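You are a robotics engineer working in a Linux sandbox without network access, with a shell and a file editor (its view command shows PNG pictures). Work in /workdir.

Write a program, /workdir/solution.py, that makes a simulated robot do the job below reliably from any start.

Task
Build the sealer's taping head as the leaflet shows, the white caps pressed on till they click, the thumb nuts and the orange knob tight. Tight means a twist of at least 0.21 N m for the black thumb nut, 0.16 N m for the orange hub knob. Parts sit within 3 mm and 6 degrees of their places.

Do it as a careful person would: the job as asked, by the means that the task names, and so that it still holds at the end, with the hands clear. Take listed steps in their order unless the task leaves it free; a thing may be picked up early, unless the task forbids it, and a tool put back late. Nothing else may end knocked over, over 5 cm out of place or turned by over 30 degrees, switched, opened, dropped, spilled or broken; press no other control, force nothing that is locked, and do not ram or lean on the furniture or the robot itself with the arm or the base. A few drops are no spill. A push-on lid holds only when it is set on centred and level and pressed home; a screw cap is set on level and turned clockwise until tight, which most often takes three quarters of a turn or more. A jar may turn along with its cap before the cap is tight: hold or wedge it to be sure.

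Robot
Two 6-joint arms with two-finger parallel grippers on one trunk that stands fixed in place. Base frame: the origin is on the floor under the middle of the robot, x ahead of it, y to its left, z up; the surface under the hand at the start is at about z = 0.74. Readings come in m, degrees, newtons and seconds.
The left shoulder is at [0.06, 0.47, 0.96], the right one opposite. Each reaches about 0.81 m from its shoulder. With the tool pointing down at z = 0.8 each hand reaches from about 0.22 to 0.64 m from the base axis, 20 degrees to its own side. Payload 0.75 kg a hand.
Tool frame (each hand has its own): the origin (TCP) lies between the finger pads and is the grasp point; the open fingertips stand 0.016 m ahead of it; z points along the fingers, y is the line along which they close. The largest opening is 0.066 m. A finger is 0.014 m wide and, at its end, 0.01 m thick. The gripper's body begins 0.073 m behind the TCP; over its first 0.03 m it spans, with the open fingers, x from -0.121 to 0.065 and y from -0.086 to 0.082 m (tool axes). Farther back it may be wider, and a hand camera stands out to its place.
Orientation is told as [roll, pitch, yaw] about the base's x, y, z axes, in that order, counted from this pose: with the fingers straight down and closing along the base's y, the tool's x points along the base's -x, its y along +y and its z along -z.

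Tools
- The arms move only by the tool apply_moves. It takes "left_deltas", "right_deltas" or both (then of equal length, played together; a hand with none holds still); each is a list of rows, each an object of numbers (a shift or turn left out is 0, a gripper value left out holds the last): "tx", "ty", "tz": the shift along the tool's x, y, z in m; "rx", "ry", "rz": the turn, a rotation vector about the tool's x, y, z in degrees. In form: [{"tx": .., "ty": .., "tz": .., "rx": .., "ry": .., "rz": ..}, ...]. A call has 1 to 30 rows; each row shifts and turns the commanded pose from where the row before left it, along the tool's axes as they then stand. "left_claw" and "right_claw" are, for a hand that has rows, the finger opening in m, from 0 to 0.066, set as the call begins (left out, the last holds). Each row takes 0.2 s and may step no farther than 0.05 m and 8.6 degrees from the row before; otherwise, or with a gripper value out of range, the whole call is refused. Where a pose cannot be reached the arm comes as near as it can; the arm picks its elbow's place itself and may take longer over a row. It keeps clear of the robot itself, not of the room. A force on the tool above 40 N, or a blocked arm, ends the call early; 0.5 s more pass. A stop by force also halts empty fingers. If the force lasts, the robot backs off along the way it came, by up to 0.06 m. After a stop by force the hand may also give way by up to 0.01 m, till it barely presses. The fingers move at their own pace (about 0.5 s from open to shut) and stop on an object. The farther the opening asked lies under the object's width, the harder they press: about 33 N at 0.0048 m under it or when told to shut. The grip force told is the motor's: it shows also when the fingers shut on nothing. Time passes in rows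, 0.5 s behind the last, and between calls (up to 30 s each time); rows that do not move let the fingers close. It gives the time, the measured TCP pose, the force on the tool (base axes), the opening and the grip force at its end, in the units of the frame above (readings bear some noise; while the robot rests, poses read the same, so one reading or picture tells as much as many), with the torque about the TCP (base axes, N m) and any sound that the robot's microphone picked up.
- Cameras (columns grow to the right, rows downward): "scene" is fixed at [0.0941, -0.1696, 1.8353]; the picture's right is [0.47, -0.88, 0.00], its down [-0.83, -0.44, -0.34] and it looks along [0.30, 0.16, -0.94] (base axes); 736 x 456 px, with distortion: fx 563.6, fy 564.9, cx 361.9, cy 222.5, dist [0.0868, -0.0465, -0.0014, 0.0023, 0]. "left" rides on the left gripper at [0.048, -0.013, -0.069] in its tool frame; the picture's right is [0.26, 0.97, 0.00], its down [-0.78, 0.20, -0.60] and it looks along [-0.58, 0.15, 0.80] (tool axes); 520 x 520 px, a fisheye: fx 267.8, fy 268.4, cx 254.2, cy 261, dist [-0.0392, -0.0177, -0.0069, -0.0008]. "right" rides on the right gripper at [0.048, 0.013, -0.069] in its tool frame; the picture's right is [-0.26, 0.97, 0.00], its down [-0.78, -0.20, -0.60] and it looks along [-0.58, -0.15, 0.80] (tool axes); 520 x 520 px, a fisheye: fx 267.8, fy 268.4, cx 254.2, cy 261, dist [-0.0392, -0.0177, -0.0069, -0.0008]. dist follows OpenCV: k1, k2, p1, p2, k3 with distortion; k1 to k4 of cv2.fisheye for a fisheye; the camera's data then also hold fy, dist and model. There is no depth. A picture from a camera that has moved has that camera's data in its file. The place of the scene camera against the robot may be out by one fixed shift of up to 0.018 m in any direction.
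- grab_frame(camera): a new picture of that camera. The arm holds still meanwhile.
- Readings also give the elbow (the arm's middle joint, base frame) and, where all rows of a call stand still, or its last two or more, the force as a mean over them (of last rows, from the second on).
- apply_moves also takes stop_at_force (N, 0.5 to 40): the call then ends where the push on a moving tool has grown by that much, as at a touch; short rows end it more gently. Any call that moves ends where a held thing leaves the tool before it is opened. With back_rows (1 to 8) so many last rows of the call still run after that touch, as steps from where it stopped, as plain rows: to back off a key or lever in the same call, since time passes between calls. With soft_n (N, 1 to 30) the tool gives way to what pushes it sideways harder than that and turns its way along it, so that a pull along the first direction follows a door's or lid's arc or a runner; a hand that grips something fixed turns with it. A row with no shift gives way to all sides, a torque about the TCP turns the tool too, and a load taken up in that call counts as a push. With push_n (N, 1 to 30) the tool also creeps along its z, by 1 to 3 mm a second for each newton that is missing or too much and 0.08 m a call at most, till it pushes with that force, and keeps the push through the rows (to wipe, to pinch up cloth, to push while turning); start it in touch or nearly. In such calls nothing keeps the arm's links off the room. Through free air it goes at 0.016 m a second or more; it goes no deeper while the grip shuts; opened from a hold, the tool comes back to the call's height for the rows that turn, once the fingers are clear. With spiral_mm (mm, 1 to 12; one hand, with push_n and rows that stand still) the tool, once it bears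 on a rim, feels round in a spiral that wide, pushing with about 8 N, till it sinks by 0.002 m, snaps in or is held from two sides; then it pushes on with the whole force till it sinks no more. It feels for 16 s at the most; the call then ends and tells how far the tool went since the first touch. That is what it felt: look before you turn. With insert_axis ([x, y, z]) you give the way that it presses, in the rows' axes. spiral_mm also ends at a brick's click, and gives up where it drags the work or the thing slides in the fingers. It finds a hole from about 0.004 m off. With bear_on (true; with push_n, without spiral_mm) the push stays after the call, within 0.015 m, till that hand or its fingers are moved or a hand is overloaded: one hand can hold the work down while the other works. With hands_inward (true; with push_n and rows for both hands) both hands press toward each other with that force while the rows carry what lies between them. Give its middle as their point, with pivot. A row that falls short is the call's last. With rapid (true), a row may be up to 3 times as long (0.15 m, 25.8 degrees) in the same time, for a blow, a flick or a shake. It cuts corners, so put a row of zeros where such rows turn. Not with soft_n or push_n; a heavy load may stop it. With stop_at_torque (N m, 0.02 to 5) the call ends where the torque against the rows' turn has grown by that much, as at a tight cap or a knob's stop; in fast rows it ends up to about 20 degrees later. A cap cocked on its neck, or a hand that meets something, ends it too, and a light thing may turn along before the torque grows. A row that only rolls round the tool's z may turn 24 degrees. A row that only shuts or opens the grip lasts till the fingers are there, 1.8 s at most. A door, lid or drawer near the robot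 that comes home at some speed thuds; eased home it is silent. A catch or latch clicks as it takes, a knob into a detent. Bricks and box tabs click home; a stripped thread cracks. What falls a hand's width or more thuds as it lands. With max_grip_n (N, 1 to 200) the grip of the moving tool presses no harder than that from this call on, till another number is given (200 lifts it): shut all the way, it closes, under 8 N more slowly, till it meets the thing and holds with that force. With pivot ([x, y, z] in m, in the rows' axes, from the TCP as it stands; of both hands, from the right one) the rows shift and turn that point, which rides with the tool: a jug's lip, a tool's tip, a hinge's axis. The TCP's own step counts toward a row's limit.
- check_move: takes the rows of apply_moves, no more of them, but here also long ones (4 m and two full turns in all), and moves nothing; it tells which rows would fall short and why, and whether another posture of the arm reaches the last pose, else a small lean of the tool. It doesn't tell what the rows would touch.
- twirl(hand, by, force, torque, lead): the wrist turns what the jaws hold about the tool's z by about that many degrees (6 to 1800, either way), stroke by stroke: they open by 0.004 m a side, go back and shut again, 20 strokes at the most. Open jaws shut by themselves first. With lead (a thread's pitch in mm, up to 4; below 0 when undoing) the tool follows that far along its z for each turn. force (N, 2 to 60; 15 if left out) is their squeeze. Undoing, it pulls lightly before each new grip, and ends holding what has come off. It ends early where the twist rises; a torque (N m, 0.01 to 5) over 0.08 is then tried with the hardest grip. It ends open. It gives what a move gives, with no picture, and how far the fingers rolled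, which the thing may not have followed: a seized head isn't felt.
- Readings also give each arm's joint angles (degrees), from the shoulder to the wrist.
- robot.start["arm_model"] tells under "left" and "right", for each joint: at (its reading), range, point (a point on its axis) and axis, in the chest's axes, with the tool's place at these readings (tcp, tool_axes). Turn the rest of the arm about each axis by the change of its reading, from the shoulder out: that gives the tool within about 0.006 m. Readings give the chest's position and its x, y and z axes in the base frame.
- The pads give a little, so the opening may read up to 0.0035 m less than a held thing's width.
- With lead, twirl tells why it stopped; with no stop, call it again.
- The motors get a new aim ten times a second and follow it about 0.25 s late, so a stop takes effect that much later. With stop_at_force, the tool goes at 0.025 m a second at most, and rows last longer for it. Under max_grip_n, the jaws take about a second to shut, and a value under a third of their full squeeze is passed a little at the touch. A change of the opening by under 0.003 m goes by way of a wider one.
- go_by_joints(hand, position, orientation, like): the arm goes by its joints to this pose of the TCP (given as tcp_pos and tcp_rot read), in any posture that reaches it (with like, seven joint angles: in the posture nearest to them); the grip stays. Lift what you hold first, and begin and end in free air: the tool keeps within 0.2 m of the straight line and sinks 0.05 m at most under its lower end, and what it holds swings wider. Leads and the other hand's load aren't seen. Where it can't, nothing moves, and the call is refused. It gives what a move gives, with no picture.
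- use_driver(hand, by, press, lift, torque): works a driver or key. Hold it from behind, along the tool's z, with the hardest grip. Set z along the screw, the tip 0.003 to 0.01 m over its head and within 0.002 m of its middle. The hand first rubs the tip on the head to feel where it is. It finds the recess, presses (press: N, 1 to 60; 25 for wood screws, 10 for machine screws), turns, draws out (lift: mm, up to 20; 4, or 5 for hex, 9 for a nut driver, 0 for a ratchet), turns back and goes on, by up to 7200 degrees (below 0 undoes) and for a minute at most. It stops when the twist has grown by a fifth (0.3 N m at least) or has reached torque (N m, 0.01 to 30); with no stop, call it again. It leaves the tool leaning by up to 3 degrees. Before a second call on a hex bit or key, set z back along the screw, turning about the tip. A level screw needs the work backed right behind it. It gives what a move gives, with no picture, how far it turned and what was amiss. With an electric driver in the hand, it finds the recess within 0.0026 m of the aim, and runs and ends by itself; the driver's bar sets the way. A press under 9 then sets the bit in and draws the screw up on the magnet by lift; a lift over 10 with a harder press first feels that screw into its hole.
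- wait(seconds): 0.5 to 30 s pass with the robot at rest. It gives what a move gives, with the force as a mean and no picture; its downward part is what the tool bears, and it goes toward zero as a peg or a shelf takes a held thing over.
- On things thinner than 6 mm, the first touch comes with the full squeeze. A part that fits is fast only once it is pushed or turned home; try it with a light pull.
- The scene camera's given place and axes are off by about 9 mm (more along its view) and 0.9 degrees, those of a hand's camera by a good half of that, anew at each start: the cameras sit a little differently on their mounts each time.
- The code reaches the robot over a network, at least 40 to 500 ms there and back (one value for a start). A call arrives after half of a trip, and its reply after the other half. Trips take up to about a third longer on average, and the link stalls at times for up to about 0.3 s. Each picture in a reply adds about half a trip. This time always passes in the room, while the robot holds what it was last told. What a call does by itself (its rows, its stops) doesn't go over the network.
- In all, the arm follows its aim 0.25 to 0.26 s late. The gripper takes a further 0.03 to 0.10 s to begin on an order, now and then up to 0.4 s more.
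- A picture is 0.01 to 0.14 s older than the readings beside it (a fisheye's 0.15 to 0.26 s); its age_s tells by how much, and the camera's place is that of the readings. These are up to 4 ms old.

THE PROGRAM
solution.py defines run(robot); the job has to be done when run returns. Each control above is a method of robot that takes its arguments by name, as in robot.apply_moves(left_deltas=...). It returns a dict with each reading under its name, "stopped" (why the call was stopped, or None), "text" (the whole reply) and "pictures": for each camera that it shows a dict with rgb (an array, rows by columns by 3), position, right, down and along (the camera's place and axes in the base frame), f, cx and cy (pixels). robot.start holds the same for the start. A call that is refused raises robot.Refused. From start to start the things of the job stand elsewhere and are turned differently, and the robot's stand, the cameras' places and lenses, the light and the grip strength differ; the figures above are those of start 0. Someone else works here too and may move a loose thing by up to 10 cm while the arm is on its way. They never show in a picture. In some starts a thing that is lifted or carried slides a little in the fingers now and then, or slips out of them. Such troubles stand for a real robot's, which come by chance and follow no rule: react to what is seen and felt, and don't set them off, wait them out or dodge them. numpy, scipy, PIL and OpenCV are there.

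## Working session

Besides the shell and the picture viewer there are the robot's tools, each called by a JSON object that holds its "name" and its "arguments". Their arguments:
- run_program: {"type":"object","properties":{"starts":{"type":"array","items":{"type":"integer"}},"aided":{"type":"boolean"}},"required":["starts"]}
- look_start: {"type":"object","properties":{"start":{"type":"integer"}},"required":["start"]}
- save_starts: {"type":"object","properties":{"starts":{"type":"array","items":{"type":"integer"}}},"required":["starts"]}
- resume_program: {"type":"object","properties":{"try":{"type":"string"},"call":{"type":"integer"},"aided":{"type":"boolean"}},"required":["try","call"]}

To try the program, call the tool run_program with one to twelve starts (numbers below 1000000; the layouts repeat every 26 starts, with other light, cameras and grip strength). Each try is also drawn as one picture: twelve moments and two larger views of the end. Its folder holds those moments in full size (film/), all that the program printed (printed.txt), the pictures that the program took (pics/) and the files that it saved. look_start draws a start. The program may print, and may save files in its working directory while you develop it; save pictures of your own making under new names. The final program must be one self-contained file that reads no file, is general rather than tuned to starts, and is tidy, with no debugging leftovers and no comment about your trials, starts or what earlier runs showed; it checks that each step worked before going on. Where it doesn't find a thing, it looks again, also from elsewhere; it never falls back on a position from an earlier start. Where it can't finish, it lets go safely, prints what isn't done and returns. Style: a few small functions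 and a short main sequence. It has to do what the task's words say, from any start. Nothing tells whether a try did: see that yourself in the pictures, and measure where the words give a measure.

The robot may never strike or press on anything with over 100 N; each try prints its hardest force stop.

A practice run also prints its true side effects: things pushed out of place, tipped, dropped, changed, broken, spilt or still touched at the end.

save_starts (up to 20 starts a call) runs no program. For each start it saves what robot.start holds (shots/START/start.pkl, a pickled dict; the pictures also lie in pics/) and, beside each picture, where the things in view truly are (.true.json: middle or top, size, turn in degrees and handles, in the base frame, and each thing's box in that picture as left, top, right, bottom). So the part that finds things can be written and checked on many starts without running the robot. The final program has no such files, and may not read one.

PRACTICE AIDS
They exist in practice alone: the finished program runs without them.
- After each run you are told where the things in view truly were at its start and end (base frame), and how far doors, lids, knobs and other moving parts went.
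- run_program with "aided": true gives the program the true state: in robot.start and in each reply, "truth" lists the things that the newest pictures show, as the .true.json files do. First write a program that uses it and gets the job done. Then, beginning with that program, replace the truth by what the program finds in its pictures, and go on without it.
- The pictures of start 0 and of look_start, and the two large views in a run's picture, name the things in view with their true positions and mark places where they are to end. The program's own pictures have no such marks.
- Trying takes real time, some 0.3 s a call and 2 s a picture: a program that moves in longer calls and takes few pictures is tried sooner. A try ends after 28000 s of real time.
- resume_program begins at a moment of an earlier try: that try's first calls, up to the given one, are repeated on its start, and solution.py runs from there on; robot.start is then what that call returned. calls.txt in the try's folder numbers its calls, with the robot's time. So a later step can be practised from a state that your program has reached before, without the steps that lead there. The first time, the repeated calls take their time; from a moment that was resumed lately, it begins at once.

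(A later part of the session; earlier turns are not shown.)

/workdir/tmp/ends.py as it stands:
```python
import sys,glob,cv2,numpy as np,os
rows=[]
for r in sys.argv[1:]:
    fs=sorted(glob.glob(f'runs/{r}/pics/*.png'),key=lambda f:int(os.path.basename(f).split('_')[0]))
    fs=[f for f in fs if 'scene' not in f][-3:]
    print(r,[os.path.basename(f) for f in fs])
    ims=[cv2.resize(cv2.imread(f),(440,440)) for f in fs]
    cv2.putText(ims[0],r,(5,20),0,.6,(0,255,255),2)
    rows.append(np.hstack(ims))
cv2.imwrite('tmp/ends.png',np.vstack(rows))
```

{"name": "run_program", "arguments": {"starts": [1144,1196,1228]}}

```text
start 1144: the program ran to its end; ended at 1607 s after 691 calls; force stops 0; side effects: none; picture: runs/036_start1144/film.png
truly, at the start (base frame, m): black swing arm middle [0.431, 0.262, 0.773], turned -6.0 degrees; red rubber roller middle [0.364, -0.282, 0.775], turned -178.0 degrees; blue swing arm middle [0.608, 0.241, 0.773], turned -1.0 degrees; black rubber roller middle [0.463, -0.461, 0.765], turned 17.0 degrees; link bar middle [0.476, 0.342, 0.76], turned -4.0 degrees; white guide roller middle [0.419, -0.364, 0.777], turned 73.0 degrees; knurled brass roller middle [0.734, -0.269, 0.767], turned -71.0 degrees; white guide roller middle [0.463, -0.315, 0.777], turned 57.0 degrees; spacer tube middle [0.364, -0.15, 0.77], turned 67.0 degrees; spacer tube middle [0.346, -0.101, 0.77], turned -9.0 degrees; spacer tube middle [0.495, -0.258, 0.78], turned -76.0 degrees; yellow cover plate middle [0.521, 0.487, 0.773], turned 11.0 degrees; tape hub middle [0.603, -0.056, 0.773], turned -168.0 degrees; small tape roll middle [0.561, 0.132, 0.764], turned 76.0 degrees; axle cap middle [0.604, 0.026, 0.747], turned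 -153.0 degrees; axle cap middle [0.657, -0.151, 0.747], turned 122.0 degrees
truly, at the end (base frame, m): black swing arm middle [0.391, 0.138, 0.789], turned -155.0 degrees; red rubber roller middle [0.338, 0.114, 0.787], turned 41.0 degrees; blue swing arm middle [0.378, -0.032, 0.789], turned 154.0 degrees; black rubber roller middle [0.338, -0.013, 0.786], turned -172.0 degrees; link bar middle [0.414, 0.065, 0.775], turned -107.0 degrees; white guide roller middle [0.419, -0.364, 0.777], turned 73.0 degrees; knurled brass roller middle [0.734, -0.269, 0.767], turned -71.0 degrees; white guide roller middle [0.3, -0.14, 0.767], turned -48.0 degrees; spacer tube middle [0.364, -0.15, 0.77], turned 67.0 degrees; spacer tube middle [0.346, -0.101, 0.77], turned -9.0 degrees; spacer tube middle [0.495, -0.258, 0.78], turned -76.0 degrees; yellow cover plate middle [0.521, 0.487, 0.773], turned 11.0 degrees; tape hub middle [0.543, -0.114, 0.773], turned 166.0 degrees; small tape roll middle [0.31, 0.302, 0.764], turned -149.0 degrees; axle cap middle [0.345, -0.003, 0.819], turned 115.0 degrees; axle cap middle [0.338, 0.114, 0.821], turned 118.0 degrees
Trouble with the cap: the cap is not where it was.
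Not finished: no cap was found. Not fitted: cap, white roller, brass roller, white roller, tube, tube, tube, cover, nut, nut, nut, hub, roll, knob.

start 1196: the program ran to its end; ended at 1943 s after 880 calls; force stops 0; side effects: none; picture: runs/036_start1196/film.png
truly, at the start (base frame, m): black swing arm middle [0.431, 0.262, 0.773], turned -6.0 degrees; red rubber roller middle [0.364, -0.282, 0.775], turned -178.0 degrees; blue swing arm middle [0.608, 0.241, 0.773], turned -1.0 degrees; black rubber roller middle [0.463, -0.461, 0.765], turned 17.0 degrees; link bar middle [0.476, 0.342, 0.76], turned -4.0 degrees; white guide roller middle [0.419, -0.364, 0.777], turned 73.0 degrees; knurled brass roller middle [0.734, -0.269, 0.767], turned -71.0 degrees; white guide roller middle [0.463, -0.315, 0.777], turned 57.0 degrees; spacer tube middle [0.364, -0.15, 0.77], turned 67.0 degrees; spacer tube middle [0.346, -0.101, 0.77], turned -9.0 degrees; spacer tube middle [0.495, -0.258, 0.78], turned -76.0 degrees; yellow cover plate middle [0.521, 0.487, 0.773], turned 11.0 degrees; tape hub middle [0.603, -0.056, 0.773], turned -168.0 degrees; small tape roll middle [0.561, 0.132, 0.764], turned 76.0 degrees; axle cap middle [0.604, 0.026, 0.747], turned -153.0 degrees; axle cap middle [0.657, -0.151, 0.747], turned 122.0 degrees
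truly, at the end (base frame, m): black swing arm middle [0.393, 0.135, 0.789], turned -148.0 degrees; red rubber roller middle [0.342, 0.104, 0.787], turned 79.0 degrees; blue swing arm middle [0.378, -0.031, 0.789], turned 153.0 degrees; black rubber roller middle [0.339, -0.011, 0.786], turned 171.0 degrees; link bar middle [0.413, 0.066, 0.775], turned -106.0 degrees; white guide roller middle [0.419, -0.364, 0.777], turned 73.0 degrees; knurled brass roller middle [0.734, -0.269, 0.767], turned -71.0 degrees; white guide roller middle [0.302, -0.144, 0.767], turned 42.0 degrees; spacer tube middle [0.329, -0.151, 0.77], turned -157.0 degrees; spacer tube middle [0.544, 0.136, 0.77], turned 20.0 degrees; spacer tube middle [0.495, -0.258, 0.78], turned -76.0 degrees; yellow cover plate middle [0.521, 0.487, 0.773], turned 11.0 degrees; tape hub middle [0.554, -0.108, 0.773], turned -179.0 degrees; small tape roll middle [0.312, 0.303, 0.764], turned -149.0 degrees; axle cap middle [0.344, 0.0, 0.819], turned 145.0 degrees; axle cap middle [0.343, 0.104, 0.821], turned 133.0 degrees
Trouble with the cap: the cap is not where it was.
Not finished: the cap could not be fitted: the cap is not where it was. Not fitted: cap, white roller, brass roller, white roller, tube, tube, tube, cover, nut, nut, nut, hub, roll, knob.

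start 1228: the program ran to its end; ended at 4257 s after 1734 calls; force stops 1, the hardest at 40 N; side effects: none; picture: runs/036_start1228/film.png
truly, at the start (base frame, m): black swing arm middle [0.495, 0.213, 0.773], turned 9.0 degrees; red rubber roller middle [0.436, -0.319, 0.775], turned 176.0 degrees; blue swing arm middle [0.659, 0.256, 0.773], turned 19.0 degrees; black rubber roller middle [0.44, -0.218, 0.77], turned 47.0 degrees; link bar middle [0.439, 0.337, 0.76], turned -9.0 degrees; white guide roller middle [0.775, -0.345, 0.767], turned -24.0 degrees; knurled brass roller middle [0.381, -0.119, 0.767], turned 83.0 degrees; white guide roller middle [0.448, -0.517, 0.767], turned 175.0 degrees; spacer tube middle [0.488, -0.329, 0.78], turned -9.0 degrees; spacer tube middle [0.489, -0.423, 0.78], turned 174.0 degrees; spacer tube middle [0.787, -0.276, 0.77], turned 89.0 degrees; yellow cover plate middle [0.459, 0.489, 0.773], turned 161.0 degrees; tape hub middle [0.631, -0.1, 0.773], turned 22.0 degrees; small tape roll middle [0.656, 0.127, 0.764], turned 3.0 degrees; axle cap middle [0.383, -0.49, 0.747], turned -60.0 degrees; axle cap middle [0.599, -0.504, 0.747], turned -167.0 degrees
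truly, at the end (base frame, m): black swing arm middle [0.443, 0.086, 0.789], turned -148.0 degrees; red rubber roller middle [0.394, 0.055, 0.787], turned 76.0 degrees; blue swing arm middle [0.43, -0.078, 0.789], turned 148.0 degrees; black rubber roller middle [0.393, -0.055, 0.786], turned 149.0 degrees; link bar middle [0.464, 0.018, 0.775], turned 73.0 degrees; spacer tube middle [0.518, -0.134, 0.786], turned 99.0 degrees; spacer tube middle [0.441, 0.011, 0.786], turned 85.0 degrees; yellow cover plate middle [0.48, 0.001, 0.833], turned -90.0 degrees; tape hub middle [0.615, -0.03, 0.789], turned 16.0 degrees; small tape roll middle [0.616, -0.03, 0.784], turned -11.0 degrees; axle cap middle [0.393, 0.055, 0.821], turned 119.0 degrees; axle cap middle [0.392, -0.055, 0.82], turned 131.0 degrees; black thumb nut middle [0.441, 0.012, 0.828], turned 25.0 degrees; black thumb nut middle [0.518, 0.134, 0.828], turned -11.0 degrees; black thumb nut middle [0.518, -0.134, 0.828], turned 178.0 degrees; orange hub knob middle [0.615, -0.03, 0.832], turned 91.0 degrees
The nut is screwed down: it bore 0.37 N m.
The nut is screwed down: it bore 0.31 N m.
Trouble with the nut: the nut is not where it was.
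Trouble with the nut: the nut is not where it was.
Trouble with the nut: stopped in row 3 (right hand): the force on the tool passed its limit at 40 N (the readings are from after the stop); the commanded pose is now the measured one.
The nut is screwed down: it bore 0.31 N m.
The knob is screwed down: it bore 0.54 N m.
The taping head is built.
```

```bash
cd /workdir && cmp solution.py runs/036_start1228/solution.py && echo same && timeout 20 python3 tmp/ends.py 036_start1144 036_start1196 036_start1228
```

```text
same
036_start1144 ['743_right.png', '745_right.png', '747_right.png']
036_start1196 ['925_left.png', '927_left.png', '936_left.png']
036_start1228 ['1796_right.png', '1808_left.png', '1810_left.png']
```

View /workdir/tmp/ends.png

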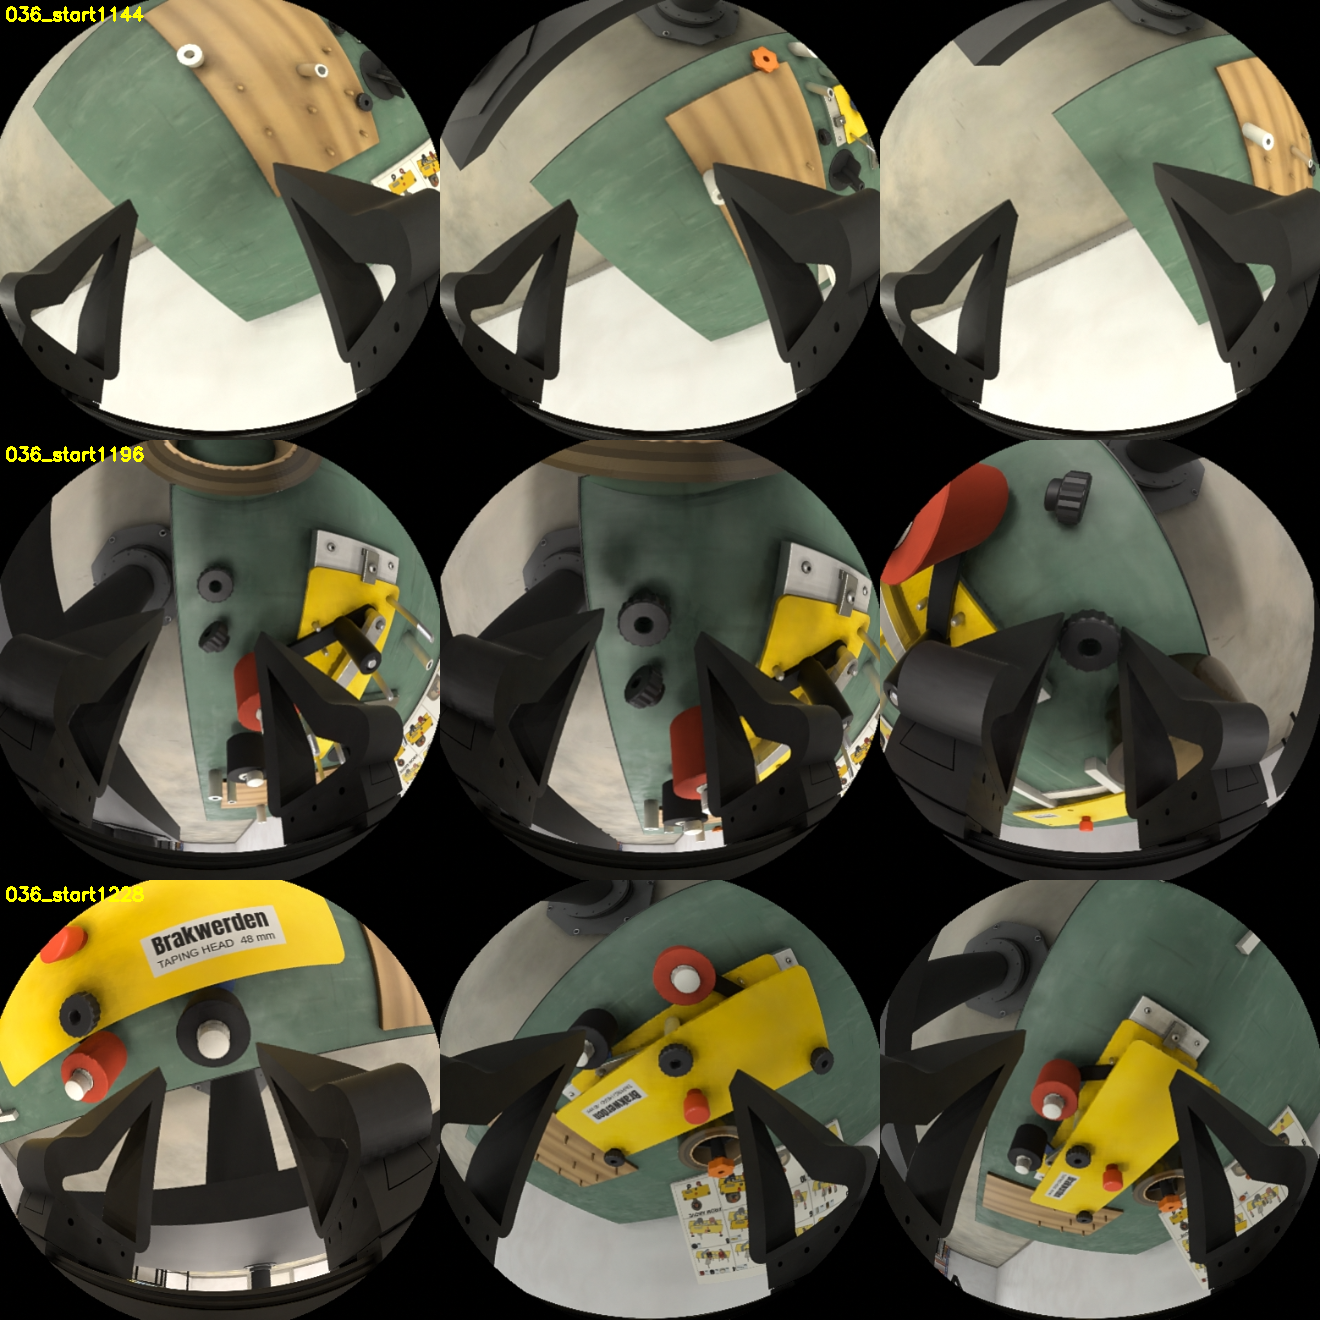

